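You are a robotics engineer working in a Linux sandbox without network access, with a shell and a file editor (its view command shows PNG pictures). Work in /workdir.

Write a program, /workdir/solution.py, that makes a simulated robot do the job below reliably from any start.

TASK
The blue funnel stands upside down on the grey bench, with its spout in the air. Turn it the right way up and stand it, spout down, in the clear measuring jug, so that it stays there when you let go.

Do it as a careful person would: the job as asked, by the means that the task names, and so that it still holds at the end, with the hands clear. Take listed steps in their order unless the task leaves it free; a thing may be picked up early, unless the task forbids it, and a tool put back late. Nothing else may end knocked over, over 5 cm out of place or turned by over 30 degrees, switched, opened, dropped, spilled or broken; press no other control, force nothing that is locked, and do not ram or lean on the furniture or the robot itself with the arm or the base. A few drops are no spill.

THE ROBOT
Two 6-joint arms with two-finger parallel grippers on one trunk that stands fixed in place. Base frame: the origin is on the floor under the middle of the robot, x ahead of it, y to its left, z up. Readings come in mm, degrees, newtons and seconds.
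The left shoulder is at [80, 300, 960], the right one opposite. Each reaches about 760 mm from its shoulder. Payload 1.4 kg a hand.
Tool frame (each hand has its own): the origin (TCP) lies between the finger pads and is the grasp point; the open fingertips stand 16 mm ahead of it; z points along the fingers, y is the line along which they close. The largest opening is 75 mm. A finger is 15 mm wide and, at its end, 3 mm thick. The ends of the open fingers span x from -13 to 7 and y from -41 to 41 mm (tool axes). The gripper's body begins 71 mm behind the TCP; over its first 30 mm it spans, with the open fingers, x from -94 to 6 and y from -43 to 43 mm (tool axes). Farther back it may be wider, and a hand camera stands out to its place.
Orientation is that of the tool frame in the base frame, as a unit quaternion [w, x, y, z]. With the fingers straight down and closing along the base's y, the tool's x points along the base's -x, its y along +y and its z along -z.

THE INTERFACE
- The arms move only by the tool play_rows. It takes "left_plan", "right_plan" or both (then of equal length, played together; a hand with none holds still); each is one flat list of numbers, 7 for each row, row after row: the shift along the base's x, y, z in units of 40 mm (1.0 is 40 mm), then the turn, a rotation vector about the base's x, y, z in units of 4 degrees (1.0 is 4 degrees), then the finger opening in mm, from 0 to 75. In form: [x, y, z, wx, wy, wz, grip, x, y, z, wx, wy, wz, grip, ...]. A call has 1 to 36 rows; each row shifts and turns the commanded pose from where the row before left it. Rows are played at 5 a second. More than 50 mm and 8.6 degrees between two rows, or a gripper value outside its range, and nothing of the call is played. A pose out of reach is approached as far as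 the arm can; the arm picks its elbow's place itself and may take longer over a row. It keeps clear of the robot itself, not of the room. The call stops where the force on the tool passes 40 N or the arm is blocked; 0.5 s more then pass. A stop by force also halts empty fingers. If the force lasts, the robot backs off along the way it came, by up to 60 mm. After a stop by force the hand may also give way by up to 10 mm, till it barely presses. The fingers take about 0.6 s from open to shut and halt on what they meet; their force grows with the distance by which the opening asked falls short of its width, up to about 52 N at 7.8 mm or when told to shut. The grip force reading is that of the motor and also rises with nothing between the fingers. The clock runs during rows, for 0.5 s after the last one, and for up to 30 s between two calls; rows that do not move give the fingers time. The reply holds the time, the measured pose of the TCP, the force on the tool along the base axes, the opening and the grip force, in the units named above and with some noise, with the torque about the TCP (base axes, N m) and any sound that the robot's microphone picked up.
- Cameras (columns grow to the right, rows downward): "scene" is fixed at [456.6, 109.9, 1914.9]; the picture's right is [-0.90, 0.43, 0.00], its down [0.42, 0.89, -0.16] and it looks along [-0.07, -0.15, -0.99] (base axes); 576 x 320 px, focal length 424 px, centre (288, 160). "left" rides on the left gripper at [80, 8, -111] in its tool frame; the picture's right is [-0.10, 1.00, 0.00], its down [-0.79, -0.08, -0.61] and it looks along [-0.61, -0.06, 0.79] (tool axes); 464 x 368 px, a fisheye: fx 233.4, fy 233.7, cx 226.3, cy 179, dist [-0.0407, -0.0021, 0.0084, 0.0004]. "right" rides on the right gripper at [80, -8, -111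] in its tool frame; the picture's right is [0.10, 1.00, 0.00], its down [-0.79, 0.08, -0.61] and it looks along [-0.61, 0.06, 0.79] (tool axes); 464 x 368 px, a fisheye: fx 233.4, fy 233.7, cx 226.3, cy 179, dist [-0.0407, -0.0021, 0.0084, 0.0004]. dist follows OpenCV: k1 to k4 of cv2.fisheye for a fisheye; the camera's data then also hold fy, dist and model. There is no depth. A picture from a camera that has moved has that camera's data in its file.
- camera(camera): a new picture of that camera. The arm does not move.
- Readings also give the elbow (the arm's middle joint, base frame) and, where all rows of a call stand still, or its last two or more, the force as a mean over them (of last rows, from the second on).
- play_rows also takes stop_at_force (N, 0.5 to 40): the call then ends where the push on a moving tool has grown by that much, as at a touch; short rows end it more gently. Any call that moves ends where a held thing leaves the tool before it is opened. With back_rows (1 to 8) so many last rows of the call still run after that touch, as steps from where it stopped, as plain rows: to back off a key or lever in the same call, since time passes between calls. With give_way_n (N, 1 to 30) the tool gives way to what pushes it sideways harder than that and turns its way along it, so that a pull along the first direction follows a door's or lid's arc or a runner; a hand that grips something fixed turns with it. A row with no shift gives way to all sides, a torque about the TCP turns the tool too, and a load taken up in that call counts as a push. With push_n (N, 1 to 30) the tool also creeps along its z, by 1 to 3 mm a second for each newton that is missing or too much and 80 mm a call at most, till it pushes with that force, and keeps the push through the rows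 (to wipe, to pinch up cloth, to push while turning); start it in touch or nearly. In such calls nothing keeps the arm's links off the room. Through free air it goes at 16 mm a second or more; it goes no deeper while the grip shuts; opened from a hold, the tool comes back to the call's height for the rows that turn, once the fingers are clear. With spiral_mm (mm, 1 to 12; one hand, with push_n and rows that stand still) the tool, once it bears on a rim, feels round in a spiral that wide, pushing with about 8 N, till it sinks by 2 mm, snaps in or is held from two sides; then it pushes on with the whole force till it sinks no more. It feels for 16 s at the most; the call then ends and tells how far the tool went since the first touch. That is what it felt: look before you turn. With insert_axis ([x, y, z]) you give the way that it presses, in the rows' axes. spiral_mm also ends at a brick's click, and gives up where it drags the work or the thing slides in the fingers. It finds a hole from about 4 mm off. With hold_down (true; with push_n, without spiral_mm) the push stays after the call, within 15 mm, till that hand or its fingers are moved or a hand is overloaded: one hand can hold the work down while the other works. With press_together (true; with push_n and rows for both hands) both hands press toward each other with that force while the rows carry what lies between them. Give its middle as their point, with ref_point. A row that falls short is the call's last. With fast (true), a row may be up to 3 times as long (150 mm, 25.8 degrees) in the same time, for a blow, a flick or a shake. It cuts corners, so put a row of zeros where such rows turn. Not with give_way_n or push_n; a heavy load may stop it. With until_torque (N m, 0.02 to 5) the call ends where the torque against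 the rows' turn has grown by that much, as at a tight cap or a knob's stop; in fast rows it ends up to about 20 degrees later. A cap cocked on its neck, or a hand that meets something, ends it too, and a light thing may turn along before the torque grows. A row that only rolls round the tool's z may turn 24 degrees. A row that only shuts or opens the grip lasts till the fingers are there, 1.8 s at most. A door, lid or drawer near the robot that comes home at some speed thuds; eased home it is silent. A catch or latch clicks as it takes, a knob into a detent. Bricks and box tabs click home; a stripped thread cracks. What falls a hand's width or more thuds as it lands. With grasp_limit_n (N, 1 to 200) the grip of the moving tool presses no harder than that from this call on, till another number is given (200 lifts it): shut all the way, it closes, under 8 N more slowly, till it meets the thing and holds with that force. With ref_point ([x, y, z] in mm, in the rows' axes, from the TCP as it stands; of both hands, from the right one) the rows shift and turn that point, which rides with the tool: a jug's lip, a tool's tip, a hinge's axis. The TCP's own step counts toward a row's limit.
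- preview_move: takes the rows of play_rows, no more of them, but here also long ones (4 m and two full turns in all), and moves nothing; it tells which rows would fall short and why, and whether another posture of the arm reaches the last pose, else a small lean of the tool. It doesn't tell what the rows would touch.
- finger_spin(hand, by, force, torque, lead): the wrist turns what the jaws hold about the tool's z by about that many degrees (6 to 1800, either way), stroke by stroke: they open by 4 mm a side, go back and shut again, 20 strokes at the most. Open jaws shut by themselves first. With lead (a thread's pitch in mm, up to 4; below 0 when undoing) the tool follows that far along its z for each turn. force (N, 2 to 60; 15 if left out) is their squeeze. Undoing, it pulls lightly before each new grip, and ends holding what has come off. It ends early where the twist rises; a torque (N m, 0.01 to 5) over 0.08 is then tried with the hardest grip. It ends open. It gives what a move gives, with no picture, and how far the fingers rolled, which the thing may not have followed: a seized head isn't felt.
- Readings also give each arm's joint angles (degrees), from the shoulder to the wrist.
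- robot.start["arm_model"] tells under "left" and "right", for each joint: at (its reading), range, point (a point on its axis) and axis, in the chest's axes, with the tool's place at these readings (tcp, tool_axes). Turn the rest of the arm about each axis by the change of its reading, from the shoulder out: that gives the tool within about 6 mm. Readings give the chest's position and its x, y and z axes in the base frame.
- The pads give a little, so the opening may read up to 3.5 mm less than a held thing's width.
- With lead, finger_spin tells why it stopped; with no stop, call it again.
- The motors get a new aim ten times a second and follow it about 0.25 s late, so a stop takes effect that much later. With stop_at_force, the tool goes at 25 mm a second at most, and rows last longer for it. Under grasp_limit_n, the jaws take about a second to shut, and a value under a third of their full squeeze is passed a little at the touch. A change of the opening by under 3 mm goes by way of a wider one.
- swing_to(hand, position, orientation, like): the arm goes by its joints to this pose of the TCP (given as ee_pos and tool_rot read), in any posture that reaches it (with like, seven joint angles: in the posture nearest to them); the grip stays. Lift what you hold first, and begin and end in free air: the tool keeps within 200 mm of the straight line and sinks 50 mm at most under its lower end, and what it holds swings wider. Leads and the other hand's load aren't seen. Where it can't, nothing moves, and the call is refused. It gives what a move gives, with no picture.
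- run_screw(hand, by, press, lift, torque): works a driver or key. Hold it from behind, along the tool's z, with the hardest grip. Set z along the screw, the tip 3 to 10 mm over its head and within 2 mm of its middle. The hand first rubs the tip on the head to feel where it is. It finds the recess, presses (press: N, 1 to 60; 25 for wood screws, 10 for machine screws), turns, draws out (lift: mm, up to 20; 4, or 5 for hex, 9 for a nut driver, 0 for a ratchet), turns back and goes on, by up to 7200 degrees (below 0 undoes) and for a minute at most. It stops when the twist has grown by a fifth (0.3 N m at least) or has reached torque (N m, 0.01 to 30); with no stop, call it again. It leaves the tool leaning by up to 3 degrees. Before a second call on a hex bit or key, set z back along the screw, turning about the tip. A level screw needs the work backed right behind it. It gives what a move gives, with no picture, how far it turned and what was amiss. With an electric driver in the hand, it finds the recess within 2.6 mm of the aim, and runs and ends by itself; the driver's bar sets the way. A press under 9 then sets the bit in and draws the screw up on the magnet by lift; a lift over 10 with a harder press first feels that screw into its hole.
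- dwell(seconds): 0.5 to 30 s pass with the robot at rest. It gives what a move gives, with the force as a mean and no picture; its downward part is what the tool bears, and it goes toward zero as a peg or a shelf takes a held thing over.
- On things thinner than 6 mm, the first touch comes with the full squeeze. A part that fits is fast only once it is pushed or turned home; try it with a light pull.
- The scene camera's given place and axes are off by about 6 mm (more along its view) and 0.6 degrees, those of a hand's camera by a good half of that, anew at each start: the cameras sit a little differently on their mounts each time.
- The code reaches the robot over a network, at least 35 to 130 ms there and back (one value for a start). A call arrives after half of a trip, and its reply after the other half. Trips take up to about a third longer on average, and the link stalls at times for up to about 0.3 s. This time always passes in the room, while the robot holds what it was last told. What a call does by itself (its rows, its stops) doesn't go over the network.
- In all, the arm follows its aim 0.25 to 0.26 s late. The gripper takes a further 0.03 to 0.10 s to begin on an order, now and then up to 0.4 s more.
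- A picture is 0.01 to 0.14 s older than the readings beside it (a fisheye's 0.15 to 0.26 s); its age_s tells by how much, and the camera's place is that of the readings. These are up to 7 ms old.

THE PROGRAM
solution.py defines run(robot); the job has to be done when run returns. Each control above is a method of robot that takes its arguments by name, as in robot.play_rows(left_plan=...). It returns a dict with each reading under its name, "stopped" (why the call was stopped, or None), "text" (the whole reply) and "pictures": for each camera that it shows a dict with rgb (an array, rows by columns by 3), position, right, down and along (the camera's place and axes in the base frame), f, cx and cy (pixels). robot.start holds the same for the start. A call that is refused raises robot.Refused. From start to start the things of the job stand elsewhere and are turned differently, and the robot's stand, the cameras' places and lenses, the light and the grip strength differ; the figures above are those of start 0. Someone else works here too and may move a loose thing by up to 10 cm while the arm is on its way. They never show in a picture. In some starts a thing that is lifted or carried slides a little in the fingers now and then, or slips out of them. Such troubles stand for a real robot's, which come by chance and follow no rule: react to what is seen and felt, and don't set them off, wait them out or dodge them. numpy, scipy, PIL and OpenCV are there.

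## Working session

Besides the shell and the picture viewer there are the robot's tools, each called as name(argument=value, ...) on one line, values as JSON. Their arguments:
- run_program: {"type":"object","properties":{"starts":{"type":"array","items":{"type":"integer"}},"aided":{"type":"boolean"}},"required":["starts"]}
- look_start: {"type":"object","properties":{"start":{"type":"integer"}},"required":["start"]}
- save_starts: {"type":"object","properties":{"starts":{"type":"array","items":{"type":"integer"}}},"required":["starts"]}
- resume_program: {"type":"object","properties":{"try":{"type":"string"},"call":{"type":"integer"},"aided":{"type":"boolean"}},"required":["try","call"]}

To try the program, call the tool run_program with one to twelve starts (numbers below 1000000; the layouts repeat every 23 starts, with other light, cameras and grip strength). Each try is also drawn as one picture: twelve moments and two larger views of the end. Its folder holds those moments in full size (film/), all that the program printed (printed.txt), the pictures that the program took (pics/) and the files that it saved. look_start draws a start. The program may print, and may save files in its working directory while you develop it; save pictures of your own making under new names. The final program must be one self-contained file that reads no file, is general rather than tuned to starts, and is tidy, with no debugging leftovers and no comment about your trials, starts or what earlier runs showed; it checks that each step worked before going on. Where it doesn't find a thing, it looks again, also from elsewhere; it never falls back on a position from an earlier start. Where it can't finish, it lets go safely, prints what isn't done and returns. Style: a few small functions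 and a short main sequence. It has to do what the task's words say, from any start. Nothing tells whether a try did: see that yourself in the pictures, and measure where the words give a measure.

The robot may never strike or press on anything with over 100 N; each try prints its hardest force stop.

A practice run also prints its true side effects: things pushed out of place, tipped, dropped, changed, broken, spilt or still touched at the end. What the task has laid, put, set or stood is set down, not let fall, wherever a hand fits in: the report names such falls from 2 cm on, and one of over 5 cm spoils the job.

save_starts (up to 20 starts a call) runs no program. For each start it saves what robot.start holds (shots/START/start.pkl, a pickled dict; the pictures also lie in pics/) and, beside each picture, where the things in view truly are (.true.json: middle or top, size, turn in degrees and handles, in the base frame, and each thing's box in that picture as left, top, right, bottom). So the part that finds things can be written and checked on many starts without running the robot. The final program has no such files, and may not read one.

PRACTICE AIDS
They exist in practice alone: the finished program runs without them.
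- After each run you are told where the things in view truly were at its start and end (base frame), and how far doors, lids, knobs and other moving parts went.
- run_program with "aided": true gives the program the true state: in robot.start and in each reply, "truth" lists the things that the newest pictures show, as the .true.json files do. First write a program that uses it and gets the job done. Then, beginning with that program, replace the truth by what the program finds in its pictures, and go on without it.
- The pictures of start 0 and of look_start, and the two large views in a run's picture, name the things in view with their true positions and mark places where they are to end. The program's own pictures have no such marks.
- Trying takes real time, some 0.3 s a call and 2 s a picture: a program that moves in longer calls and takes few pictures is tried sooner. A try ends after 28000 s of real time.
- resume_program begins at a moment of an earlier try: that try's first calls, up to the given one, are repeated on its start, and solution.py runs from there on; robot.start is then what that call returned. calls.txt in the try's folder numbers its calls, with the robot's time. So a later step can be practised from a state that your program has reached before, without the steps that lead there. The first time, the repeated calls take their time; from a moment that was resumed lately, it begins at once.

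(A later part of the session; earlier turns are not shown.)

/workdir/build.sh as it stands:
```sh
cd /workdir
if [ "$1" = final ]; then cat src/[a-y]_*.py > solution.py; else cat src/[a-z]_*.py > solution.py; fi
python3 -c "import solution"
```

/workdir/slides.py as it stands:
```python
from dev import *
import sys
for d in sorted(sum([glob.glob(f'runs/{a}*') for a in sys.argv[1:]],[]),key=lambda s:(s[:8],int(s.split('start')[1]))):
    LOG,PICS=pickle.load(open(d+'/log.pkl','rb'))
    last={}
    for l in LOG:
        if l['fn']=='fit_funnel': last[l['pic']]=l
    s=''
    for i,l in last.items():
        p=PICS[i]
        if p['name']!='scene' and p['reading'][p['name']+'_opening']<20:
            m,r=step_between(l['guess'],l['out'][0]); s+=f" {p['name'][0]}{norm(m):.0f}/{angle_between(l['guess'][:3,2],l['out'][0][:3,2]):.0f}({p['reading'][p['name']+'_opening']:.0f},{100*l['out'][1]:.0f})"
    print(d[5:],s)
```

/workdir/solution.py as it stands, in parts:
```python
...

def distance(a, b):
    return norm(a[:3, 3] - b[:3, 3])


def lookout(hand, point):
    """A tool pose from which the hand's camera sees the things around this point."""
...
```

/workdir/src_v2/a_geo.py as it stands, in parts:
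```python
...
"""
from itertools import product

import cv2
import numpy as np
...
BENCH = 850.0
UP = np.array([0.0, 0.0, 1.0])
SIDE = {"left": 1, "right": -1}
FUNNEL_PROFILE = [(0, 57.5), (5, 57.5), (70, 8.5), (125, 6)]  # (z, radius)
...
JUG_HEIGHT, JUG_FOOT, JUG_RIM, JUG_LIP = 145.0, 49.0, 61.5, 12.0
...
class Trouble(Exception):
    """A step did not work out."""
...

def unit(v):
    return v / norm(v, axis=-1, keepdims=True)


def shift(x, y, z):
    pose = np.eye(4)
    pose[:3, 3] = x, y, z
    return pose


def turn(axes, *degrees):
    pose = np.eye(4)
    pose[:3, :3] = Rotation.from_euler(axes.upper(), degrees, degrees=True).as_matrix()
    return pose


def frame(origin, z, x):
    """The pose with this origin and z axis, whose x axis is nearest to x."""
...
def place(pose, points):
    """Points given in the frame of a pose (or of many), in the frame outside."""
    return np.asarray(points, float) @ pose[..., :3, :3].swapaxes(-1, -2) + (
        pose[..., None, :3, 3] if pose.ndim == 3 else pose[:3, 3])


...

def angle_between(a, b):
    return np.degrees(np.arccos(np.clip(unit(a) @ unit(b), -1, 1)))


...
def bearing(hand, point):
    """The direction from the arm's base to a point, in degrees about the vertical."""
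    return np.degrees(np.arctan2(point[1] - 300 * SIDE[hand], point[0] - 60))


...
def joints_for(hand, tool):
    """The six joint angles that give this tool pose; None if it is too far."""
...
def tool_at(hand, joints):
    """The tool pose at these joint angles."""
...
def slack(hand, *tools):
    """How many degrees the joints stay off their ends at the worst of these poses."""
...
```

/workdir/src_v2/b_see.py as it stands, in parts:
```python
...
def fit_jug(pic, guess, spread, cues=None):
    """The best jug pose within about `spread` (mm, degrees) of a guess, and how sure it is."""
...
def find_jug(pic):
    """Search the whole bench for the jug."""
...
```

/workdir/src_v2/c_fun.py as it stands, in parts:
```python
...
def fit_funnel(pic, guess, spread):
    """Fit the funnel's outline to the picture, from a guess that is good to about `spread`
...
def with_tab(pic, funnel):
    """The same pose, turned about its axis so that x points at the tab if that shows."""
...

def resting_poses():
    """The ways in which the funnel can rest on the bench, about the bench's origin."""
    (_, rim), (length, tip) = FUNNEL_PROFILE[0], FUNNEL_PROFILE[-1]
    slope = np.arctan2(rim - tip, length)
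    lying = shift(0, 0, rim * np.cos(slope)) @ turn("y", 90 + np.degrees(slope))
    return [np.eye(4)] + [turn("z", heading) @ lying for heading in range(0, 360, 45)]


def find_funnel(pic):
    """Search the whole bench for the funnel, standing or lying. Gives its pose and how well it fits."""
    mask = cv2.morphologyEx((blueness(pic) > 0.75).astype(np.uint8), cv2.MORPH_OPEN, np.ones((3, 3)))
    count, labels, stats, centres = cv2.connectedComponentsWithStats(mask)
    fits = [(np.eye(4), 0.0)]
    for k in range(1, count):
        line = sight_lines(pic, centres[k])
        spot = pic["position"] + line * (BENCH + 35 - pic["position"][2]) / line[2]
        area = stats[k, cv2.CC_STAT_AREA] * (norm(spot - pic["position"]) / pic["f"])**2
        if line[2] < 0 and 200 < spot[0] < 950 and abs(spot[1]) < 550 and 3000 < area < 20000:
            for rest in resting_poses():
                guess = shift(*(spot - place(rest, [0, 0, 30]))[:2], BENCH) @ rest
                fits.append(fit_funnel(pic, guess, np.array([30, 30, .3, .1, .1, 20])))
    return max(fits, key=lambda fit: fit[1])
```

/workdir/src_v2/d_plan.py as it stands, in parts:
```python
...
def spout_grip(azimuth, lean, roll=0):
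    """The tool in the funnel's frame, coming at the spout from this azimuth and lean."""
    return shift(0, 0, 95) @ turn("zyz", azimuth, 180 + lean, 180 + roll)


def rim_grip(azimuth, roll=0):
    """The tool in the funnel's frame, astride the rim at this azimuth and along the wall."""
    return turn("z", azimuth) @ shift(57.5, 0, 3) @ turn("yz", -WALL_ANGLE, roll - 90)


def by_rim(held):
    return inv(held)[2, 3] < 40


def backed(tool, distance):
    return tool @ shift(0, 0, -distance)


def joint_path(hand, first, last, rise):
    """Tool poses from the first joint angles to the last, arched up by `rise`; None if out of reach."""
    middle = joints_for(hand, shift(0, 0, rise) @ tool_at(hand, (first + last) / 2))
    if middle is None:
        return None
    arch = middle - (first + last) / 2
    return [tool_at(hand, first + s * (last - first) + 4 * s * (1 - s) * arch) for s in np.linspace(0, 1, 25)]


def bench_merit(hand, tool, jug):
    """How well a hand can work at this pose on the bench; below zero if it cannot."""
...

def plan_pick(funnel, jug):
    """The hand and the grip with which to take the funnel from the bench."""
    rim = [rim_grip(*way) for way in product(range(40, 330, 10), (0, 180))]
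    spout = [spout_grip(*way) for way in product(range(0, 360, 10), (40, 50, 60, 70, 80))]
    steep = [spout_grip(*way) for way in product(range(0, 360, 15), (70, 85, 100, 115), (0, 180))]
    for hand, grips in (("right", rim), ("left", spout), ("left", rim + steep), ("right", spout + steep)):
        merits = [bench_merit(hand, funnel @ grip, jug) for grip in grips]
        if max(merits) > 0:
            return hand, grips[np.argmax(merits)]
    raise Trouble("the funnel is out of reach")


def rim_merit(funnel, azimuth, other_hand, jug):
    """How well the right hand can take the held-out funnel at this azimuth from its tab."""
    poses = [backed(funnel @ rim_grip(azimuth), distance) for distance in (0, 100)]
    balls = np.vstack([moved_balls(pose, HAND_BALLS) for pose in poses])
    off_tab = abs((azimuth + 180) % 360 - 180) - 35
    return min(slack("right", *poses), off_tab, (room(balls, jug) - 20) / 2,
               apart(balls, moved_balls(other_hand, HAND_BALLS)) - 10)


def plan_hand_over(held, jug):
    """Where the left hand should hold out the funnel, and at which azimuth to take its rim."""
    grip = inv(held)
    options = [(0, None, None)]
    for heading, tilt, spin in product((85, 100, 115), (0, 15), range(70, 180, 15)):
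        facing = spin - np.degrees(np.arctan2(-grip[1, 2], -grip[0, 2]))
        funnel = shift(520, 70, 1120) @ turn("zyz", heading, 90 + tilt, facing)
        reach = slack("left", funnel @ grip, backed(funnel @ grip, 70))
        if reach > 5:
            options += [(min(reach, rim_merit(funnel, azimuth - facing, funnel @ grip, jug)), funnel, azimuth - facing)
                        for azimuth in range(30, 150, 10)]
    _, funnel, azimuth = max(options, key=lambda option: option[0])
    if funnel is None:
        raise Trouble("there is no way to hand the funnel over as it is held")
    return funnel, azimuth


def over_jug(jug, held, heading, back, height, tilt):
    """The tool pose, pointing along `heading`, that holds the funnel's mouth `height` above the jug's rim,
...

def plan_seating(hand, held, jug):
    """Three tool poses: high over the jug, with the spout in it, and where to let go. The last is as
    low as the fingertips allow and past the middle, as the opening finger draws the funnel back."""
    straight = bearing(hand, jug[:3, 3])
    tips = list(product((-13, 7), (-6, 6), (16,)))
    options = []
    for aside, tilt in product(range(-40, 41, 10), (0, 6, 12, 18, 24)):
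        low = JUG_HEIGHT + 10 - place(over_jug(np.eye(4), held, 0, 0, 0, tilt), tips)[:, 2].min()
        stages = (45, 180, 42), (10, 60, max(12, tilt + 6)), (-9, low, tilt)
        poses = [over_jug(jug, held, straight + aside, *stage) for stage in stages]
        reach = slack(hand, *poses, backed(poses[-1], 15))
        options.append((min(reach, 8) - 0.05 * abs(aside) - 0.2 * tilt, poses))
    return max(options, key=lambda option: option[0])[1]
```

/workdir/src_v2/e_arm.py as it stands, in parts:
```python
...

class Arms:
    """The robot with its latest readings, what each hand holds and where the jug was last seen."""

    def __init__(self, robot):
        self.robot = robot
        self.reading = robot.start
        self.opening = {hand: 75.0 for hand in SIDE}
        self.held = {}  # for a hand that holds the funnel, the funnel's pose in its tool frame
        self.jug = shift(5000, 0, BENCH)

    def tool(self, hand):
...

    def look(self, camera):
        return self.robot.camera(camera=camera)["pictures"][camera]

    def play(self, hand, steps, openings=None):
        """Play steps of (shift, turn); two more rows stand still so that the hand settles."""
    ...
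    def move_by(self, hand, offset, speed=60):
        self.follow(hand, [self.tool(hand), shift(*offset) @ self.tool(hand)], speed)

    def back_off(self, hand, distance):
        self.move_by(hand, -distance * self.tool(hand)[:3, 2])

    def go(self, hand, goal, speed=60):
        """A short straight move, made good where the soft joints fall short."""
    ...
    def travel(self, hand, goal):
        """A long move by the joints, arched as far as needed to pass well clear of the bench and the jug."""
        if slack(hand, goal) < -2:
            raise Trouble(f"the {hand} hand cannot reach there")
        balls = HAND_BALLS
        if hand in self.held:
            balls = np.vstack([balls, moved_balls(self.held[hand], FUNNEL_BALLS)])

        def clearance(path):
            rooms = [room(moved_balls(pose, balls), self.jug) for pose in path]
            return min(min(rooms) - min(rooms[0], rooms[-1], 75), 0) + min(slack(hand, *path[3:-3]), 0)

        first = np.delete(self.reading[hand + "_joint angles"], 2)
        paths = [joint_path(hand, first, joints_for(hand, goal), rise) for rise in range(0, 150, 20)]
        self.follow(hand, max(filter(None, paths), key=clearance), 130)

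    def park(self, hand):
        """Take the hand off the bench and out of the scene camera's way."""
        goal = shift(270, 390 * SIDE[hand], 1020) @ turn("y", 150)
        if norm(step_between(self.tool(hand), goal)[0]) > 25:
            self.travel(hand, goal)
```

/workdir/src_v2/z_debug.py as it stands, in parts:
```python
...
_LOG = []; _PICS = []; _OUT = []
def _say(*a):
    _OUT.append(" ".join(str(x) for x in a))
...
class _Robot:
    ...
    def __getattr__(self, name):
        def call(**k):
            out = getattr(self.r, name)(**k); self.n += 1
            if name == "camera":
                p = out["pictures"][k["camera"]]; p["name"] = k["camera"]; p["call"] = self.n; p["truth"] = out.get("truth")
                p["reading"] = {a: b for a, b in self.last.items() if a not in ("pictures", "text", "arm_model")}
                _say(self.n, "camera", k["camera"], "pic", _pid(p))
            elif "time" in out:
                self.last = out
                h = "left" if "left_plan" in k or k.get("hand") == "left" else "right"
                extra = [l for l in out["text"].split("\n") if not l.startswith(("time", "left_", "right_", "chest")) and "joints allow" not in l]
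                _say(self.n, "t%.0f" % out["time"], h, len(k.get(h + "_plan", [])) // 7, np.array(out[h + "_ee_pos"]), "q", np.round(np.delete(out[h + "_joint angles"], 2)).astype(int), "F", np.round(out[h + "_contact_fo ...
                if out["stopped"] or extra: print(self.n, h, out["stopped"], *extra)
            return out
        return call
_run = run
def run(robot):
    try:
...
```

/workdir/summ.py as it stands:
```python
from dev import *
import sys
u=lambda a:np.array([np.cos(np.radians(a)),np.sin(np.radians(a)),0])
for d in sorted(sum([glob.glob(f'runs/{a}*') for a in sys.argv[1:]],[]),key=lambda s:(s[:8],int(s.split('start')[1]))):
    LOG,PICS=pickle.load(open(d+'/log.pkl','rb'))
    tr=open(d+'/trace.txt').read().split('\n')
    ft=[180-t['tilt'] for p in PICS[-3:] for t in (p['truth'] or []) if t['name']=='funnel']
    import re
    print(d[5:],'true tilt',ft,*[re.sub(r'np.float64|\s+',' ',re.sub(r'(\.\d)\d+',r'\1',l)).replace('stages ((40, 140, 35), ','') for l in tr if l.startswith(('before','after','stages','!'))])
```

```bash
cd /workdir && python3 - <<'EOF'
import re
def sub(path, old, new):
    s=open(path).read(); assert s.count(old)==1,(path,old,s.count(old)); open(path,'w').write(s.replace(old,new))
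def cut(path, start, end, new):
    s=open(path).read(); i=s.index(start); j=s.index(end,i) if end else len(s); open(path,'w').write(s[:i]+new+s[j:])

# funnel finder: resting poses centred on the origin
cut('src/c_fun.py','def resting_poses','def find_funnel','''def resting_poses():
    """The ways in which the funnel can rest on the bench with its bowl over the origin."""
    (_, rim), (length, tip) = FUNNEL_PROFILE[0], FUNNEL_PROFILE[-1]
    slope = np.arctan2(rim - tip, length)
    lying = shift(-28, 0, rim * np.cos(slope)) @ turn("y", 90 + np.degrees(slope))
    return [np.eye(4)] + [turn("z", heading) @ lying for heading in range(0, 360, 45)]


''')
sub('src/c_fun.py','''            for rest in resting_poses():
                guess = shift(*(spot - place(rest, [0, 0, 30]))[:2], BENCH) @ rest
                fits.append(fit_funnel(pic, guess, np.array([30, 30, .3, .1, .1, 20])))
''','''            fits += [fit_funnel(pic, shift(*spot[:2], BENCH) @ rest, np.array([30, 30, .3, .1, .1, 20]))
                     for rest in resting_poses()]
''')

cut('src/d_plan.py','def plan_pick','def rim_merit','''def best_grip(hand, grips, funnel, jug):
    """The merit of the best of these grips on a funnel that rests on the bench, and that grip."""
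    return max(((bench_merit(hand, funnel @ grip, jug), grip) for grip in grips), key=first)


def plan_pick(funnel, jug):
    """The hand and the grip with which to take the funnel from the bench."""
    for hand, grips in (("right", RIM_GRIPS), ("left", SPOUT_GRIPS),
                        ("left", RIM_GRIPS + STEEP_GRIPS), ("right", SPOUT_GRIPS + STEEP_GRIPS)):
        merit, grip = best_grip(hand, grips, funnel, jug)
        if merit > 0:
            return hand, grip
    raise Trouble("the funnel is out of reach")


def plan_put_down(hand, held, spots, jug):
    """The tool pose that rests the funnel on one of these spots, if possible so that it is easy to take again."""
    options = []
    for spot, rest in product(spots, resting_poses()):
        funnel = shift(*spot) @ rest
        merit, grip = best_grip(hand, [turn("z", spin) @ inv(held) for spin in range(30, 340, 15)], funnel, jug)
        if merit > 0:
            again = max(best_grip("right", RIM_GRIPS, funnel, jug)[0], best_grip("left", SPOUT_GRIPS, funnel, jug)[0])
            options.append((merit + 2 * max(again, 0), funnel @ grip))
    if not options:
        raise Trouble("there is no place to put the funnel down")
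    return max(options, key=first)[1]


''')
sub('src/d_plan.py','''def by_rim(held):''','''RIM_GRIPS = [rim_grip(*way) for way in product(range(40, 330, 10), (0, 180))]
SPOUT_GRIPS = [spout_grip(*way) for way in product(range(0, 360, 10), (40, 50, 60, 70, 80))]
STEEP_GRIPS = [spout_grip(*way) for way in product(range(0, 360, 15), (70, 85, 100, 115), (0, 180))]


def by_rim(held):''')
sub('src/d_plan.py','''def joint_path(hand, first, last, rise):
    """Tool poses from the first joint angles to the last, arched up by `rise`; None if out of reach."""
    middle = joints_for(hand, shift(0, 0, rise) @ tool_at(hand, (first + last) / 2))
    if middle is None:
        return None
    arch = middle - (first + last) / 2
    return [tool_at(hand, first + s * (last - first) + 4 * s * (1 - s) * arch) for s in np.linspace(0, 1, 25)]
''','''def joint_path(hand, begin, end, rise):
    """Tool poses between two sets of joint angles, arched up by `rise`; None if out of reach."""
    middle = joints_for(hand, shift(0, 0, rise) @ tool_at(hand, (begin + end) / 2))
    if middle is None:
        return None
    arch = middle - (begin + end) / 2
    return [tool_at(hand, begin + s * (end - begin) + 4 * s * (1 - s) * arch) for s in np.linspace(0, 1, 25)]


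def lookout(hand, point):
    """A tool pose from which the hand's camera sees the things around this point."""
    poses = [shift(*point) @ turn("zy", bearing(hand, point), slope) @ shift(-reach, 0, 0)
             @ turn("y", 110) @ shift(-80, 0, 111) for reach, slope in ((305, 38), (340, 30), (390, 24))]
    return max(poses, key=lambda pose: min(slack(hand, pose), 8))
''')
sub('src/d_plan.py','''    """Where the left hand should hold out the funnel, and at which azimuth to take its rim."""''','''    """Where the left hand should hold out the funnel (None if nowhere), and at which azimuth to take its rim."""''')
sub('src/d_plan.py','''    _, funnel, azimuth = max(options, key=lambda option: option[0])
    if funnel is None:
        raise Trouble("there is no way to hand the funnel over as it is held")
    return funnel, azimuth
''','''    return max(options, key=first)[1:]
''')
cut('src/d_plan.py','def plan_seating',None,'''def way_into_jug(jug, held, heading, tilt):
    """Tool poses from high over the jug down to where the hand lets go. That is as low as the
    fingertips allow and, for a level funnel, past the middle, as the opening finger draws it back."""
    tips = list(product((-13, 7), (-6, 6), (16,)))
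    low = JUG_HEIGHT + 10 - place(over_jug(np.eye(4), held, 0, 0, 0, tilt), tips)[:, 2].min()
    stages = (45, 180, 42), (32, 125, max(30, tilt + 12)), (10 + tilt / 2, 60, max(12, tilt + 6)), (tilt - 9, low, tilt)
    return [over_jug(jug, held, heading, *stage) for stage in stages]


def plan_seating(jug, held):
    """The heading and the least tilt with which the right hand reaches all the way into the jug."""
    straight = bearing("right", jug[:3, 3])
    options = []
    for aside, tilt in product(range(-40, 41, 10), range(0, 25, 3)):
        poses = way_into_jug(jug, held, straight + aside, tilt)
        reach = slack("right", *poses, backed(poses[-1], 15))
        options.append((min(reach, 8) - 0.05 * abs(aside) - 0.3 * tilt, straight + aside, tilt))
    return max(options)[1:]
''')

sub('src/a_geo.py','from itertools import product\n','from itertools import product\nfrom operator import itemgetter\n')
sub('src/a_geo.py','''def unit(v):''','''first = itemgetter(0)


def unit(v):''')
sub('src/a_geo.py','''def angle_between(a, b):''','''def distance(a, b):
    return norm(a[:3, 3] - b[:3, 3])


def angle_between(a, b):''')

sub('src/e_arm.py','''        first = np.delete(self.reading[hand + "_joint angles"], 2)
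        paths = [joint_path(hand, first, joints_for(hand, goal), rise) for rise in range(0, 150, 20)]
''','''        now = np.delete(self.reading[hand + "_joint angles"], 2)
        paths = [joint_path(hand, now, joints_for(hand, goal), rise) for rise in range(0, 150, 20)]
''')
sub('src/e_arm.py','''        self.jug = shift(5000, 0, BENCH)
''','''        self.jug = shift(5000, 0, BENCH)  # out of everything's way until it has been seen
        self.home = None  # where the funnel stood at first
''')
sub('src/e_arm.py','''    """The robot with its latest readings, what each hand holds and where the jug was last seen."""''','''    """The robot with its latest readings, what each hand holds and where things were seen."""''')
cut('src/e_arm.py','    def park',None,'''    def touch_down(self, hand, depth):
        """Sink by up to `depth`, until the hand feels the bench."""
        rows = [0, 0, -depth / 40 / 30, 0, 0, 0, self.opening[hand]] * 30
        self.reading = self.robot.play_rows(**{hand + "_plan": rows}, stop_at_force=6)

    def park(self, hand):
        """Take the hand off the bench and out of the scene camera's way."""
        if distance(self.tool(hand), PARKED[hand]) > 30:
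            self.travel(hand, PARKED[hand])

    def withdraw(self, hand):
        """Open the hand, draw it back along its fingers and park it."""
        self.held.pop(hand, None)
        if self.opening[hand] < 75:
            self.grip(hand, 75)
        if distance(self.tool(hand), PARKED[hand]) > 30:
            self.back_off(hand, 70)
            self.park(hand)
''')
sub('src/e_arm.py','''class Arms:''','''PARKED = {hand: shift(270, 390 * side, 1090) @ turn("y", 150) for hand, side in SIDE.items()}


class Arms:''')
EOF
cat > src/f_steps.py <<'EOF'


# ----------------------------------------------------------------- looking

ROUGH = np.array([25, 25, 25, 5, 5, 5])
FINE = np.array([8, 8, 8, 2, 2, 2])
IN_JUG = shift(0, 0, JUG_HEIGHT + 9) @ turn("y", 180)


def views(arms, point):
    """Pictures of the bench around a point, one by one: from above, from each hand, from above again."""
    for hand in SIDE:
        arms.park(hand)
    yield arms.look("scene")
    for hand in sorted(SIDE, key=lambda hand: -SIDE[hand] * point[1]):
        arms.travel(hand, lookout(hand, [*point[:2], BENCH + 170]))
        pic = arms.look(hand)
        arms.park(hand)
        yield pic
    yield arms.look("scene")


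def search_funnel(arms):
    for pic in views(arms, (560, 10)):
        funnel, fit = find_funnel(pic)
        if fit > 0.7:
            return tab_checked(pic, funnel)
    raise Trouble("no camera shows the funnel on the bench")


def search_jug(arms):
    for pic in views(arms, (560, -10)):
        jug, (outline, edges) = find_jug(pic)
        if outline > 0.3 and edges > 0.05:
            return jug
    raise Trouble("no camera shows the jug")


def tab_checked(pic, funnel):
    turned, seen = with_tab(pic, funnel)
    return turned if seen > 0.5 else funnel


def see_funnel(arms, hand, guess, spread=FINE):
    """The funnel near a guess, by the hand's camera, and the picture."""
    pic = arms.look(hand)
    funnel, fit = fit_funnel(pic, guess, spread)
    if fit < 0.55:
        funnel, fit = max((funnel, fit), fit_funnel(pic, guess, ROUGH * [1, 1, 1, 3, 3, 3]), key=lambda f: f[1])
    if fit < 0.45:
        raise Trouble(f"the {hand} camera does not show the funnel where it should be")
    return funnel, pic


def check_hold(arms, hand):
    """Make sure that the hand still holds the funnel and note how. Gives the picture."""
    if not arms.grips_something(hand):
        raise Trouble(f"the funnel is not in the {hand} hand")
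    funnel, pic = see_funnel(arms, hand, arms.tool(hand) @ arms.held[hand])
    arms.held[hand] = inv(arms.tool(hand)) @ funnel
    return pic


def see_jug(arms, spread):
    """Check the right hand's hold, and the jug below it. Tells how far that is from where it was thought."""
    jug, (outline, edges) = fit_jug(check_hold(arms, "right"), arms.jug, np.array(spread))
    if outline < 0.12 or edges < 0.06:
        return np.inf
    off, arms.jug = distance(jug @ IN_JUG, arms.jug @ IN_JUG), jug
    return off


def stands_in_jug(arms):
    """Whether the funnel is seen mouth up on top of the jug, where a hand has left it."""
    if arms.held or not arms.been_over_jug:
        return False
    for pic in views(arms, arms.jug[:3, 3]):
        funnel, fit = fit_funnel(pic, arms.jug @ IN_JUG, np.array([25, 25, 20, 8, 8, 8]))
        if fit > 0.6 and distance(funnel, arms.jug @ IN_JUG) < 80 and angle_between(funnel[:3, 2], -UP) < 30:
            return True
    arms.been_over_jug = False
    return False


# --------------------------------------------------------------- the steps

def free_hands(arms):
    """Take each hand out of the way that does not have the funnel."""
    arms.reading = arms.robot.dwell(seconds=0.5)
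    for hand in SIDE:
        if hand not in arms.held or not arms.grips_something(hand):
            arms.withdraw(hand)


def take(arms, hand, funnel, grip):
    """Go in by the hand's own camera and shut the fingers on the funnel."""
    for gap in (60, 30):
        arms.go(hand, backed(funnel @ grip, gap))
        seen, _ = see_funnel(arms, hand, funnel)
        if distance(seen, funnel) > 25:
            raise Trouble("the funnel has moved")
        funnel = seen
    arms.opening[hand] = 40
    arms.go(hand, funnel @ grip, 40)
    arms.grip(hand, 0)
    held = inv(arms.tool(hand)) @ see_funnel(arms, hand, arms.tool(hand) @ inv(grip))[0]
    if not arms.grips_something(hand) or np.any(np.abs((held @ grip)[:3, 3]) > [18, 12, 9]):
        raise Trouble(f"the {hand} hand did not get a good hold of the funnel")
    arms.held[hand] = held


def pick_up(arms):
    funnel = search_funnel(arms)
    arms.jug = search_jug(arms)
    if arms.home is None:
        arms.home = funnel[:3, 3]
    hand, grip = plan_pick(funnel, arms.jug)
    arms.travel(hand, lookout(hand, place(funnel, [0, 0, 50])))
    seen, _ = see_funnel(arms, hand, funnel, ROUGH)
    if distance(seen, funnel) > 80:
        raise Trouble("the funnel has moved")
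    arms.travel(hand, backed(seen @ grip, 80))
    take(arms, hand, seen, grip)
    arms.move_by(hand, 50 * UP)
    check_hold(arms, hand)


def hand_over(arms):
    """Pass the funnel from the left hand, which has its spout, to the right, which takes its rim."""
    funnel, azimuth = plan_hand_over(arms.held["left"], arms.jug)
    if funnel is None:
        return
    arms.travel("left", funnel @ inv(arms.held["left"]))
    check_hold(arms, "left")
    funnel = arms.tool("left") @ arms.held["left"]
    arms.travel("right", backed(funnel @ rim_grip(azimuth), 105))
    funnel, pic = see_funnel(arms, "right", funnel, ROUGH)
    funnel = tab_checked(pic, funnel)
    azimuth = max(range(0, 360, 10), key=lambda a: rim_merit(funnel, a, funnel @ inv(arms.held["left"]), arms.jug))
    take(arms, "right", funnel, rim_grip(azimuth))
    arms.withdraw("left")
    check_hold(arms, "right")


def hover_over_jug(arms):
    """Hold the funnel high over the jug, wherever that now is."""
    for _ in range(5):
        held = arms.held["right"]
        arms.travel("right", way_into_jug(arms.jug, held, *plan_seating(arms.jug, held))[0])
        arms.been_over_jug = True
        off = see_jug(arms, [25, 25, 20, 3, 3, 15])
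        if off < 20:
            return
        if off == np.inf:
            arms.jug = search_jug(arms)
    raise Trouble("the jug is not found under the hand")


def lower_into_jug(arms):
    """Go down stage by stage, with a look at the funnel and the jug after each; back up if anything is amiss."""
    hover = arms.tool("right")
    plan = plan_seating(arms.jug, arms.held["right"])
    try:
        for stage, near_enough in ((1, 0), (2, 0), (3, 3), (3, 3), (3, 4), (3, 7)):
            arms.go("right", way_into_jug(arms.jug, arms.held["right"], *plan)[stage], 40)
            if see_jug(arms, [5, 5, 4, 1, 1, 2]) > 15:
                raise Trouble("the jug has moved")
            if distance(arms.tool("right"), way_into_jug(arms.jug, arms.held["right"], *plan)[-1]) < near_enough:
                return
        raise Trouble("the funnel could not be lined up with the jug")
    except Trouble:
        arms.go("right", hover)
        raise


def release(arms):
    """Open the fingers while the hand rises, so that the outer one slides out over the jug's rim."""
    tool = arms.tool("right")
    outward = unit((tool - tool @ arms.held.pop("right"))[:3, 3] * [1, 1, 0])
    arms.play("right", [(-2.4 * tool[:3, 2], np.zeros(3))] * 7, [0, 14, 22, 30, 38, 46, 50])
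    arms.move_by("right", 45 * outward + 25 * UP, 40)
    see_funnel(arms, "right", arms.jug @ IN_JUG, np.array([8, 8, 8, 6, 6, 6]))
    arms.park("right")


def put_down(arms):
    """Set the funnel on the free bench between its first place and the jug."""
    for hand in list(arms.held):
        spots = [spot for spot in np.linspace(arms.home, arms.jug[:3, 3], 7) if norm(spot - arms.jug[:3, 3]) > 170]
        tool = plan_put_down(hand, arms.held[hand], [(x, y, BENCH) for x, y, _ in spots], arms.jug)
        arms.travel(hand, shift(0, 0, 50) @ tool)
        arms.touch_down(hand, 90)
        arms.withdraw(hand)


def carry_on(arms):
    """Take the job on from wherever it stands."""
    if not arms.held:
        pick_up(arms)
    if "left" in arms.held and not by_rim(arms.held["left"]):
        hand_over(arms)
    if "right" in arms.held and by_rim(arms.held["right"]):
        hover_over_jug(arms)
        lower_into_jug(arms)
        release(arms)
    else:
        put_down(arms)


def run(robot):
    arms = Arms(robot)
    for tries_left in reversed(range(10)):
        try:
            free_hands(arms)
            if stands_in_jug(arms):
                print("Done: the funnel stands in the jug.")
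                return
            if tries_left > 1:
                carry_on(arms)
            else:
                put_down(arms)
        except (Trouble, robot.Refused) as trouble:
            print(f"Trouble: {trouble}")
    print("Not done: the funnel does not stand in the jug.")
EOF
python3 - <<'EOF'
def sub(path, old, new):
    s=open(path).read(); assert s.count(old)==1,(path,old,s.count(old)); open(path,'w').write(s.replace(old,new))
sub('/workdir/src/e_arm.py','''        self.home = None  # where the funnel stood at first
''','''        self.home = None  # where the funnel stood at first
        self.been_over_jug = False
''')
sub('/workdir/src/e_arm.py','''    def look(self''','''    def grips_something(self, hand):
        return 2 < self.reading[hand + "_opening"] < 25

    def look(self''')
sub('/workdir/src/z_debug.py','''_run = run
''','''_take, _release = take, release
def take(arms, hand, funnel, grip):
    try: _take(arms, hand, funnel, grip)
    finally:
        if hand in arms.held: _say("!take", (arms.held[hand] @ grip)[:3, 3], arms.reading[hand + "_opening"])
def release(arms):
    funnel = arms.tool("right") @ arms.held["right"]
    _say("before", (inv(frame(arms.jug[:3, 3], arms.jug[:3, 2], funnel[:3, 3] - arms.tool("right")[:3, 3])) @ funnel)[:3, 3], angle_between(arms.jug[:3, 2], -funnel[:3, 2]))
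    _release(arms)
    funnel = _LOG[-1]["out"][0]
    _say("after", (inv(arms.jug) @ funnel)[:3, 3], angle_between(arms.jug[:3, 2], -funnel[:3, 2]))
_print = print
def print(*a):
    _print(*a); _say("!", *a)
_run = run
''')
sub('/workdir/src/z_debug.py','''print(self.n, h, out["stopped"], *extra)''','''print(self.n, h, out["stopped"], *extra)''')
EOF
sh build.sh && cat > t16.py <<'EOF'
from dev import *
import time
for h in SIDE: print(h, joints_for(h,PARKED[h]).round(), [ (lookout(h,[560,y,1020])[:3,3].round(), round(slack(h,lookout(h,[560,y,1020])))) for y in (10,-10)])
for x,y in ((440,-17),(690,-17),(440,-315),(690,-315)):
    print(x,y,[round(slack(h,lookout(h,[x,y,1020]))) for h in SIDE])
jug=shift(560,-170,850); spots=[(x,y,850) for x,y,_ in np.linspace([520,200,850],jug[:3,3],7)[:4]]
for g,name in [(spout_grip(0,l,r),f'spout{l},{r}') for l in (40,70,85,100,115) for r in (0,180)]+[(rim_grip(100,r),f'rim{r}') for r in (0,180)]:
    t=time.time(); H,az=plan_hand_over(inv(g),jug); out=[name,'handover',None if H is None else round(rim_merit(H,az,H@g,jug))]
    for h in SIDE:
        try:
            T=plan_put_down(h,inv(g),spots,jug); F=T@inv(g); h2,g2=plan_pick(F,jug); out+=[h,F[:3,3].round(),F[:3,2].round(1),h2,'rim' if by_rim(inv(g2)) else 'spout']
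        except Trouble as e: out+=[h,e]
    print(*out,round(time.time()-t,1))
for r in (0,180):
    for x,y in ((440,-17),(690,-17),(440,-315),(690,-315),(740,-150),(400,-300)):
        j=shift(x,y,850); held=inv(rim_grip(90,r)@turn('x',-10 if r==0 else 10)); t=time.time(); p=plan_seating(j,held); print(r,x,y,round(angle_between(inv(held)[:3,2],UP)),np.round(p),[round(slack('right',q)) for q in way_into_jug(j,held,*p)],round(time.time()-t,2))
EOF
python3 t16.py
```

```text
left [-29. -20.  97.  76.  76. -25.] [(array([ 420.,   91., 1156.]), 13), (array([ 422.,   75., 1156.]), 12)]
right [-29. -20.  97.  76.  76. -25.] [(array([ 422.,  -75., 1156.]), 12), (array([ 420.,  -91., 1156.]), 13)]
440 -17 [17, 16]
690 -17 [7, 18]
440 -315 [-90, 10]
690 -315 [-90, 25]
spout40,0 handover 25 left [540.  15. 850.] [-0.  0.  1.] left spout right [540.  15. 850.] [-0. -0.  1.] left spout 0.7
spout40,180 handover 30 left [527. 138. 850.] [-0. -0.  1.] left spout right there is no place to put the funnel down 0.6
spout70,0 handover 25 left [540.  15. 850.] [0. 0. 1.] left spout right [527. 138. 850.] [0. 0. 1.] left spout 1.2
spout70,180 handover 29 left [527. 138. 850.] [0. 0. 1.] left spout right [546. 158. 903.] [-0.7 -0.7 -0.4] left spout 2.0
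spout85,0 handover 25 left [540.  15. 850.] [-0.  0.  1.] left spout right [527. 138. 850.] [0. 0. 1.] left spout 1.4
spout85,180 handover 25 left [533.  49. 903.] [ 0.   0.9 -0.4] right rim right [507. 158. 903.] [ 0.7 -0.7 -0.4] right rim 2.0
spout100,0 handover 17 left [520. 172. 903.] [ 0.   0.9 -0.4] right rim right [507. 158. 903.] [ 0.7 -0.7 -0.4] right rim 1.1
spout100,180 handover 14 left [533.  49. 903.] [ 0.   0.9 -0.4] right rim right [533.  49. 903.] [ 0.   0.9 -0.4] left spout 2.1
spout115,0 handover 14 left [520. 172. 903.] [ 0.   0.9 -0.4] right rim right [540. -13. 903.] [ 0.   0.9 -0.4] right rim 1.3
spout115,180 handover None left [527. 110. 903.] [ 0.   0.9 -0.4] right rim right [533.  49. 903.] [ 0.   0.9 -0.4] left spout 1.8
rim0 handover None left [505.  77. 903.] [ 0.9  0.  -0.4] right rim right [533.  49. 903.] [ 0.   0.9 -0.4] right rim 1.1
rim180 handover None left [492. 200. 903.] [ 0.9 -0.  -0.4] right rim right [505.  77. 903.] [ 0.9 -0.  -0.4] right rim 1.3
0 440 -17 27 [37.  0.] [32, 33, 34, 34] 0.07
0 690 -17 27 [24. 15.] [30, 31, 31, 9] 0.06
0 440 -315 27 [-2.  0.] [35, 37, 37, 35] 0.07
0 690 -315 27 [-1.  6.] [30, 31, 32, 19] 0.06
0 740 -150 27 [22. 15.] [24, 23, 22, 10] 0.06
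0 400 -300 27 [0. 0.] [35, 39, 39, 32] 0.06
180 440 -17 27 [37.  0.] [32, 33, 34, 34] 0.06
180 690 -17 27 [24. 15.] [30, 31, 31, 9] 0.06
180 440 -315 27 [-2.  0.] [35, 37, 37, 35] 0.07
180 690 -315 27 [-1.  6.] [30, 31, 32, 19] 0.06
180 740 -150 27 [ 2. 15.] [24, 23, 22, 10] 0.06
180 400 -300 27 [0. 0.] [35, 39, 39, 32] 0.07
```

```bash
cd /workdir && python3 - <<'EOF'
def sub(path, old, new):
    s=open(path).read(); assert s.count(old)==1,(path,old,s.count(old)); open(path,'w').write(s.replace(old,new))
def cut(path, start, end, new):
    s=open(path).read(); i=s.index(start); j=s.index(end,i) if end else len(s); open(path,'w').write(s[:i]+new+s[j:])
f='src/f_steps.py'
cut(f,'def views','def search_funnel','''def views(arms):
    """Pictures of the bench, one by one: from above, from each hand, from above again."""
    for hand in SIDE:
        arms.park(hand)
    yield arms.look("scene")
    for hand in SIDE:
        arms.travel(hand, lookout(hand, [560, 10 * SIDE[hand], BENCH + 170]))
        pic = arms.look(hand)
        arms.park(hand)
        yield pic
    yield arms.look("scene")


''')
sub(f,'views(arms, (560, 10))','views(arms)'); sub(f,'views(arms, (560, -10))','views(arms)'); sub(f,'views(arms, arms.jug[:3, 3])','views(arms)')
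cut(f,'def run(robot)',None,'''def tried(step, arms):
    """Do a step; if it goes wrong, say why."""
    try:
        return step(arms)
    except (Trouble, arms.robot.Refused) as trouble:
        print(f"Trouble in {step.__name__}: {trouble}")


def run(robot):
    arms = Arms(robot)
    for _ in range(8):
        tried(carry_on, arms)
        tried(free_hands, arms)
        if tried(stands_in_jug, arms):
            print("Done: the funnel stands in the jug.")
            return
    tried(put_down, arms)
    print("Not done: the funnel does not stand in the jug" + (", and is still held." if arms.held else "."))
''')
EOF
sh build.sh
```

```text
(no output)
```

run_program(starts=[25,26,27,28,29,30,31,32,33,34,35,36], aided=true)

```text
start 25: the program ran to its end; ended at 103 s after 60 calls; force stops 0; side effects: none; picture: runs/026_start25/film.png
truly, at the start (base frame, mm): funnel middle [506.0, 248.0, 912.0], turned -86.0 degrees; measuring jug middle [444.0, -25.0, 922.0], turned -145.0 degrees; steel coupon middle [720.0, 260.0, 851.0], turned 174.0 degrees; steel coupon middle [740.0, 140.0, 851.0], turned -175.0 degrees
truly, at the end (base frame, mm): funnel middle [456.0, -6.0, 942.0], turned 148.0 degrees; measuring jug middle [444.0, -25.0, 922.0], turned -146.0 degrees
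Done: the funnel stands in the jug.

start 26: the program ran to its end; ended at 124 s after 67 calls; force stops 0; side effects: none; picture: runs/026_start26/film.png
truly, at the start (base frame, mm): funnel middle [639.0, 123.0, 912.0], turned -143.0 degrees; measuring jug middle [633.0, -128.0, 922.0], turned -67.0 degrees; steel coupon middle [820.0, 210.0, 851.0], turned 174.0 degrees
truly, at the end (base frame, mm): funnel middle [632.0, -102.0, 940.0], turned 124.0 degrees; measuring jug middle [633.0, -128.0, 922.0], turned -68.0 degrees
Trouble in carry_on: the funnel has moved
Done: the funnel stands in the jug.

start 27: the program ran to its end; ended at 204 s after 121 calls; force stops 0; side effects: none; picture: runs/026_start27/film.png
truly, at the start (base frame, mm): funnel middle [501.0, 182.0, 912.0], turned 86.0 degrees; measuring jug middle [513.0, -194.0, 922.0], turned -155.0 degrees; steel coupon middle [770.0, 160.0, 851.0], turned 174.0 degrees; safety drawer middle [758.0, 122.0, 734.0], slid to 0.0 (shut 0.0, open 400.0)
truly, at the end (base frame, mm): funnel middle [525.0, -201.0, 943.0], turned -73.0 degrees; measuring jug middle [513.0, -194.0, 922.0], turned -155.0 degrees
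truly, parts that move: safety drawer slides from 0 (shut) to 400 (open) mm: 0 at the start, 0 to 0 on the way, 0 at the end
Trouble in carry_on: the funnel has moved
Trouble in carry_on: the right camera does not show the funnel where it should be
Trouble in carry_on: the right camera does not show the funnel where it should be
Trouble in carry_on: the right camera does not show the funnel where it should be
Trouble in carry_on: the right camera does not show the funnel where it should be
Trouble in carry_on: the right camera does not show the funnel where it should be
Done: the funnel stands in the jug.

start 28: the program ran to its end; ended at 111 s after 65 calls; force stops 0; side effects: none; picture: runs/026_start28/film.png
truly, at the start (base frame, mm): funnel middle [482.0, 192.0, 912.0], turned -69.0 degrees; measuring jug middle [586.0, -126.0, 922.0], turned -153.0 degrees; steel coupon middle [770.0, 210.0, 851.0], turned 174.0 degrees; steel coupon middle [790.0, 90.0, 851.0], turned -175.0 degrees
truly, at the end (base frame, mm): funnel middle [617.0, -112.0, 944.0], turned 55.0 degrees; measuring jug middle [586.0, -126.0, 922.0], turned -153.0 degrees
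Trouble in carry_on: the funnel has moved
Done: the funnel stands in the jug.

start 29: the program ran to its end; ended at 110 s after 62 calls; force stops 0; side effects: none; picture: runs/026_start29/film.png
truly, at the start (base frame, mm): funnel middle [444.0, 95.0, 912.0], turned -73.0 degrees; measuring jug middle [513.0, -315.0, 922.0], turned -49.0 degrees; steel coupon middle [720.0, 160.0, 851.0], turned 174.0 degrees; safety drawer middle [708.0, 122.0, 734.0], slid to 0.0 (shut 0.0, open 400.0); steel coupon middle [740.0, 40.0, 851.0], turned -175.0 degrees
truly, at the end (base frame, mm): funnel middle [521.0, -293.0, 943.0], turned 56.0 degrees; measuring jug middle [513.0, -315.0, 922.0], turned -49.0 degrees
truly, parts that move: safety drawer slides from 0 (shut) to 400 (open) mm: 0 at the start, 0 to 0 on the way, 0 at the end
Done: the funnel stands in the jug.

start 30: the program ran to its end; ended at 101 s after 54 calls; force stops 0; side effects: none; picture: runs/026_start30/film.png
truly, at the start (base frame, mm): funnel middle [536.0, 56.0, 912.0], turned -115.0 degrees; measuring jug middle [551.0, -161.0, 922.0], turned 78.0 degrees; steel coupon middle [770.0, 260.0, 851.0], turned 174.0 degrees; steel coupon middle [790.0, 140.0, 851.0], turned -175.0 degrees
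truly, at the end (base frame, mm): funnel middle [554.0, -162.0, 942.0], turned 90.0 degrees; measuring jug middle [551.0, -161.0, 922.0], turned 78.0 degrees
Done: the funnel stands in the jug.

start 31: the program ran to its end; ended at 112 s after 67 calls; force stops 0; side effects: none; picture: runs/026_start31/film.png
truly, at the start (base frame, mm): funnel middle [549.0, 213.0, 912.0], turned 165.0 degrees; measuring jug middle [609.0, -168.0, 922.0], turned -4.0 degrees; steel coupon middle [770.0, 260.0, 851.0], turned 174.0 degrees; steel coupon middle [790.0, 140.0, 851.0], turned -175.0 degrees
truly, at the end (base frame, mm): funnel middle [593.0, -160.0, 942.0], turned 142.0 degrees; measuring jug middle [609.0, -168.0, 922.0], turned -4.0 degrees
Done: the funnel stands in the jug.

start 32: the program ran to its end; ended at 95 s after 55 calls; force stops 0; side effects: none; picture: runs/026_start32/film.png
truly, at the start (base frame, mm): funnel middle [528.0, 173.0, 912.0], turned -89.0 degrees; measuring jug middle [519.0, -101.0, 922.0], turned 170.0 degrees; steel coupon middle [720.0, 260.0, 851.0], turned 174.0 degrees; steel coupon middle [740.0, 140.0, 851.0], turned -175.0 degrees
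truly, at the end (base frame, mm): funnel middle [533.0, -97.0, 942.0], turned 129.0 degrees; measuring jug middle [519.0, -101.0, 922.0], turned 170.0 degrees
Done: the funnel stands in the jug.

start 33: the program ran to its end; ended at 105 s after 58 calls; force stops 0; side effects: none; picture: runs/026_start33/film.png
truly, at the start (base frame, mm): funnel middle [565.0, 234.0, 912.0], turned -75.0 degrees; measuring jug middle [516.0, -73.0, 922.0], turned 154.0 degrees; steel coupon middle [770.0, 260.0, 851.0], turned 174.0 degrees; steel coupon middle [790.0, 140.0, 851.0], turned -175.0 degrees
truly, at the end (base frame, mm): funnel middle [530.0, -66.0, 943.0], turned 99.0 degrees; measuring jug middle [516.0, -72.0, 922.0], turned 154.0 degrees
Done: the funnel stands in the jug.

start 34: the program ran to its end; ended at 105 s after 63 calls; force stops 0; side effects: none; picture: runs/026_start34/film.png
truly, at the start (base frame, mm): funnel middle [635.0, 116.0, 912.0], turned -103.0 degrees; measuring jug middle [615.0, -170.0, 922.0], turned -176.0 degrees; steel coupon middle [820.0, 210.0, 851.0], turned 174.0 degrees
truly, at the end (base frame, mm): funnel middle [612.0, -159.0, 942.0], turned 96.0 degrees; measuring jug middle [608.0, -168.0, 922.0], turned -172.0 degrees
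truly, parts that move: safety drawer slides from 0 (shut) to 400 (open) mm: 0 at the start, 0 to 0 on the way, 0 at the end
Done: the funnel stands in the jug.

start 35: the program ran to its end; ended at 103 s after 58 calls; force stops 0; side effects: none; picture: runs/026_start35/film.png
truly, at the start (base frame, mm): funnel middle [572.0, 82.0, 912.0], turned -108.0 degrees; measuring jug middle [675.0, -136.0, 922.0], turned 166.0 degrees; steel coupon middle [770.0, 160.0, 851.0], turned 174.0 degrees; safety drawer middle [758.0, 122.0, 734.0], slid to 0.0 (shut 0.0, open 400.0)
truly, at the end (base frame, mm): funnel middle [701.0, -130.0, 943.0], turned 82.0 degrees; measuring jug middle [675.0, -135.0, 922.0], turned 166.0 degrees
truly, parts that move: safety drawer slides from 0 (shut) to 400 (open) mm: 0 at the start, 0 to 0 on the way, 0 at the end
Done: the funnel stands in the jug.

start 36: the program ran to its end; ended at 100 s after 58 calls; force stops 0; side effects: none; picture: runs/026_start36/film.png
truly, at the start (base frame, mm): funnel middle [453.0, 36.0, 912.0], turned 75.0 degrees; measuring jug middle [472.0, -235.0, 922.0], turned 113.0 degrees; steel coupon middle [720.0, 210.0, 851.0], turned 174.0 degrees; steel coupon middle [740.0, 90.0, 851.0], turned -175.0 degrees
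truly, at the end (base frame, mm): funnel middle [485.0, -252.0, 942.0], turned -92.0 degrees; measuring jug middle [472.0, -235.0, 922.0], turned 113.0 degrees
Done: the funnel stands in the jug.
```

```bash
cd /workdir && python3 summ.py 026; python3 slides.py 026
```

```text
026_start25 true tilt [2, 7, 7] !take [ 0.3 -0.3 0.2] 15.0 !take [-4.6 1.6 0.3] 8.5 before [ 9.4 0.4 175.5] 0.4 after [ -1.7 2.4 156.2] 7.5 ! Done: the funnel stands in the jug.
026_start26 true tilt [2, 9, 9] ! Trouble in carry_on: the funnel has moved !take [-1.4 0.2 -0.6] 14.1 !take [-4. 0.7 -4.2] 7.2 before [ 6.9 -0.3 179.3] 2.6 after [ 6.1 -0.8 155.7] 8.3 ! Done: the funnel stands in the jug.
026_start27 true tilt [8, 3, 3] ! Trouble in carry_on: the funnel has moved !take [ 1.8 0.7 -1.2] 14.8 !take [-1.9 1.1 -1.6] 7.2 ! Trouble in carry_on: the right camera does not show the funnel where it should be ! Trouble in carry_on: the right camera does not show the funnel where it should be ! Trouble in carry_on: the right camera does not show the funnel where it should be ! Trouble in carry_on: the right camera does not show the funnel where it should be ! Trouble in carry_on: the right camera does not show the funnel where it should be before [ 8.9 -0.1 167.9] 0.9 after [ 3. 1.5 157.2] 1.4 ! Done: the funnel stands in the jug.
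026_start28 true tilt [1, 8, 8] ! Trouble in carry_on: the funnel has moved !take [-0.9 -0.2 1.1] 16.1 !take [-5.6 -0.4 -4.4] 5.8 before [ 9.6 -1. 182.1] 1.1 after [ -2.2 3.4 157.2] 9.0 ! Done: the funnel stands in the jug.
026_start29 true tilt [3, 11, 11] !take [ 0.4 1.6 -0.5] 16.3 !take [ 0.1 1.9 -2.2] 7.9 before [ 8.1 -2.2 178. ] 0.1 after [ 3.1 1.7 157.3] 14.0 ! Done: the funnel stands in the jug.
026_start30 true tilt [2, 5, 5] !take [-1.2 2.8 -0.6] 16.4 !take [-1.5 0.2 -1.8] 7.6 before [ 10.2 0.1 180.6] 0.8 after [ 1.4 -0.4 153.8] 7.8 ! Done: the funnel stands in the jug.
026_start31 true tilt [2, 5, 5] !take [-0.1 0.4 1.2] 16.5 !take [-2.8 7.7 -1.1] 5.6 before [ 10. 0.5 174. ] 0.2 after [ 2.6 3.5 155.3] 6.3 ! Done: the funnel stands in the jug.
026_start32 true tilt [2, 3, 3] !take [-1.5 -5.8 0.2] 16.6 !take [-8.1 1.3 -0.2] 8.4 before [ 9.8 1.2 175.8] 0.1 after [ -0.5 -0.2 151.1] 4.7 ! Done: the funnel stands in the jug.
026_start33 true tilt [2, 2, 2] !take [-0.1 -1.6 3.2] 16.6 !take [-4.3 0. -5.7] 5.8 before [ 8.2 -0.7 176.3] 0.1 after [ 2.6 -4.8 150.1] 4.5 ! Done: the funnel stands in the jug.
026_start34 true tilt [3, 8, 8] !take [-3.8 -4.7 3.9] 16.2 !take [-5.7 2.5 -2.9] 8.5 before [ 9.5 1.5 173.7] 0.3 after [ 10.6 -4.3 162. ] 5.8 ! Done: the funnel stands in the jug.
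026_start35 true tilt [11, 7, 7] !take [-0.5 0.3 0.2] 16.1 !take [-6.3 2.5 -2.3] 7.7 before [ -3.3 -1.5 188.1] 12.4 after [ -5.1 -4.1 150.5] 8.4 ! Done: the funnel stands in the jug.
026_start36 true tilt [2, 7, 7] !take [ 0.7 -3.5 0.4] 16.6 !take [-3.4 0.4 -1.2] 8.3 before [ 10.1 0.2 172.5] 0.3 after [ 1.8 -3.6 149.6] 9.4 ! Done: the funnel stands in the jug.
026_start25  l2/1(15,85) l7/1(14,85) l3/0(14,64) r5/3(8,72) r9/9(8,78) r2/1(8,82) r1/0(8,82) r1/0(8,83) r1/0(8,87) r0/0(8,87) r0/0(8,86)
026_start26  l2/0(14,81) l0/0(14,76) l1/3(14,83) r7/3(7,65) r10/11(6,76) r1/0(6,79) r1/1(6,83) r0/1(6,83) r0/0(6,84) r0/0(6,82)
026_start27  l3/0(15,82) l1/0(15,80) l2/1(15,66) r3/2(7,70) r20/19(6,50) r2/1(6,44) r1/1(6,45) r2/1(6,48) r2/2(6,43) r4/2(6,46) r3/2(6,50) r3/3(6,41) r3/2(6,46) r2/1(6,48) r2/2(6,43) r3/2(6,46) r2/1(6,50) r2/3(6,45) r4/3(6,46) r4/2(6,49) r2/2(6,43) r1/0(6,46) r2/1(6,48) r2/3(6,46) r1/2(6,51) r1/1(6,50)
026_start28  l1/2(16,88) l1/0(16,87) l1/2(16,81) r9/7(6,64) r7/8(5,72) r2/1(5,71) r1/0(5,79) r0/0(5,71) r1/0(5,78)
026_start29  l2/0(16,83) l1/0(16,86) l3/2(16,68) r3/2(8,70) r10/13(7,77) r2/1(7,82) r0/0(7,84) r1/0(7,76) r1/0(7,79) r0/0(7,77) r0/0(7,79) r0/0(7,77)
026_start30  l3/1(16,79) l0/1(16,82) l2/1(16,84) r2/1(8,67) r12/13(6,74) r2/0(6,80) r1/0(6,81) r2/1(6,76) r1/1(6,77)
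026_start31  l2/2(16,89) l1/0(16,89) l1/1(16,83) r8/4(6,63) r9/9(5,72) r1/0(5,84) r1/0(5,84) r1/0(5,76) r1/0(5,78) r1/0(5,84) r0/0(5,82) r1/0(5,83) r1/0(5,83)
026_start32  l6/1(17,89) l0/0(17,88) l3/1(17,78) r8/4(8,64) r9/9(8,73) r2/0(8,76) r0/0(8,75) r1/0(8,80) r1/0(8,77) r2/0(8,80)
026_start33  l3/2(17,89) l0/1(17,87) l2/2(17,82) r8/3(6,69) r5/8(5,76) r3/1(5,77) r1/0(5,76) r2/1(5,86) r0/0(5,84) r0/0(5,82)
026_start34  l4/3(16,95) l0/0(16,91) l2/3(16,83) r7/7(8,64) r4/5(8,73) r2/1(8,75) r1/0(8,72) r1/0(8,82) r1/0(8,77) r2/0(8,75) r1/1(8,76) r1/1(8,77)
026_start35  l2/2(16,85) l0/0(16,84) l2/2(16,84) r8/6(8,66) r7/8(7,76) r2/1(7,71) r1/0(7,81) r1/0(7,81) r0/0(7,82)
026_start36  l4/1(17,84) l0/1(17,85) l2/2(17,80) r4/4(8,76) r2/4(8,77) r2/1(8,75) r1/1(8,75) r2/0(8,71) r1/0(8,76) r1/0(8,75)
```

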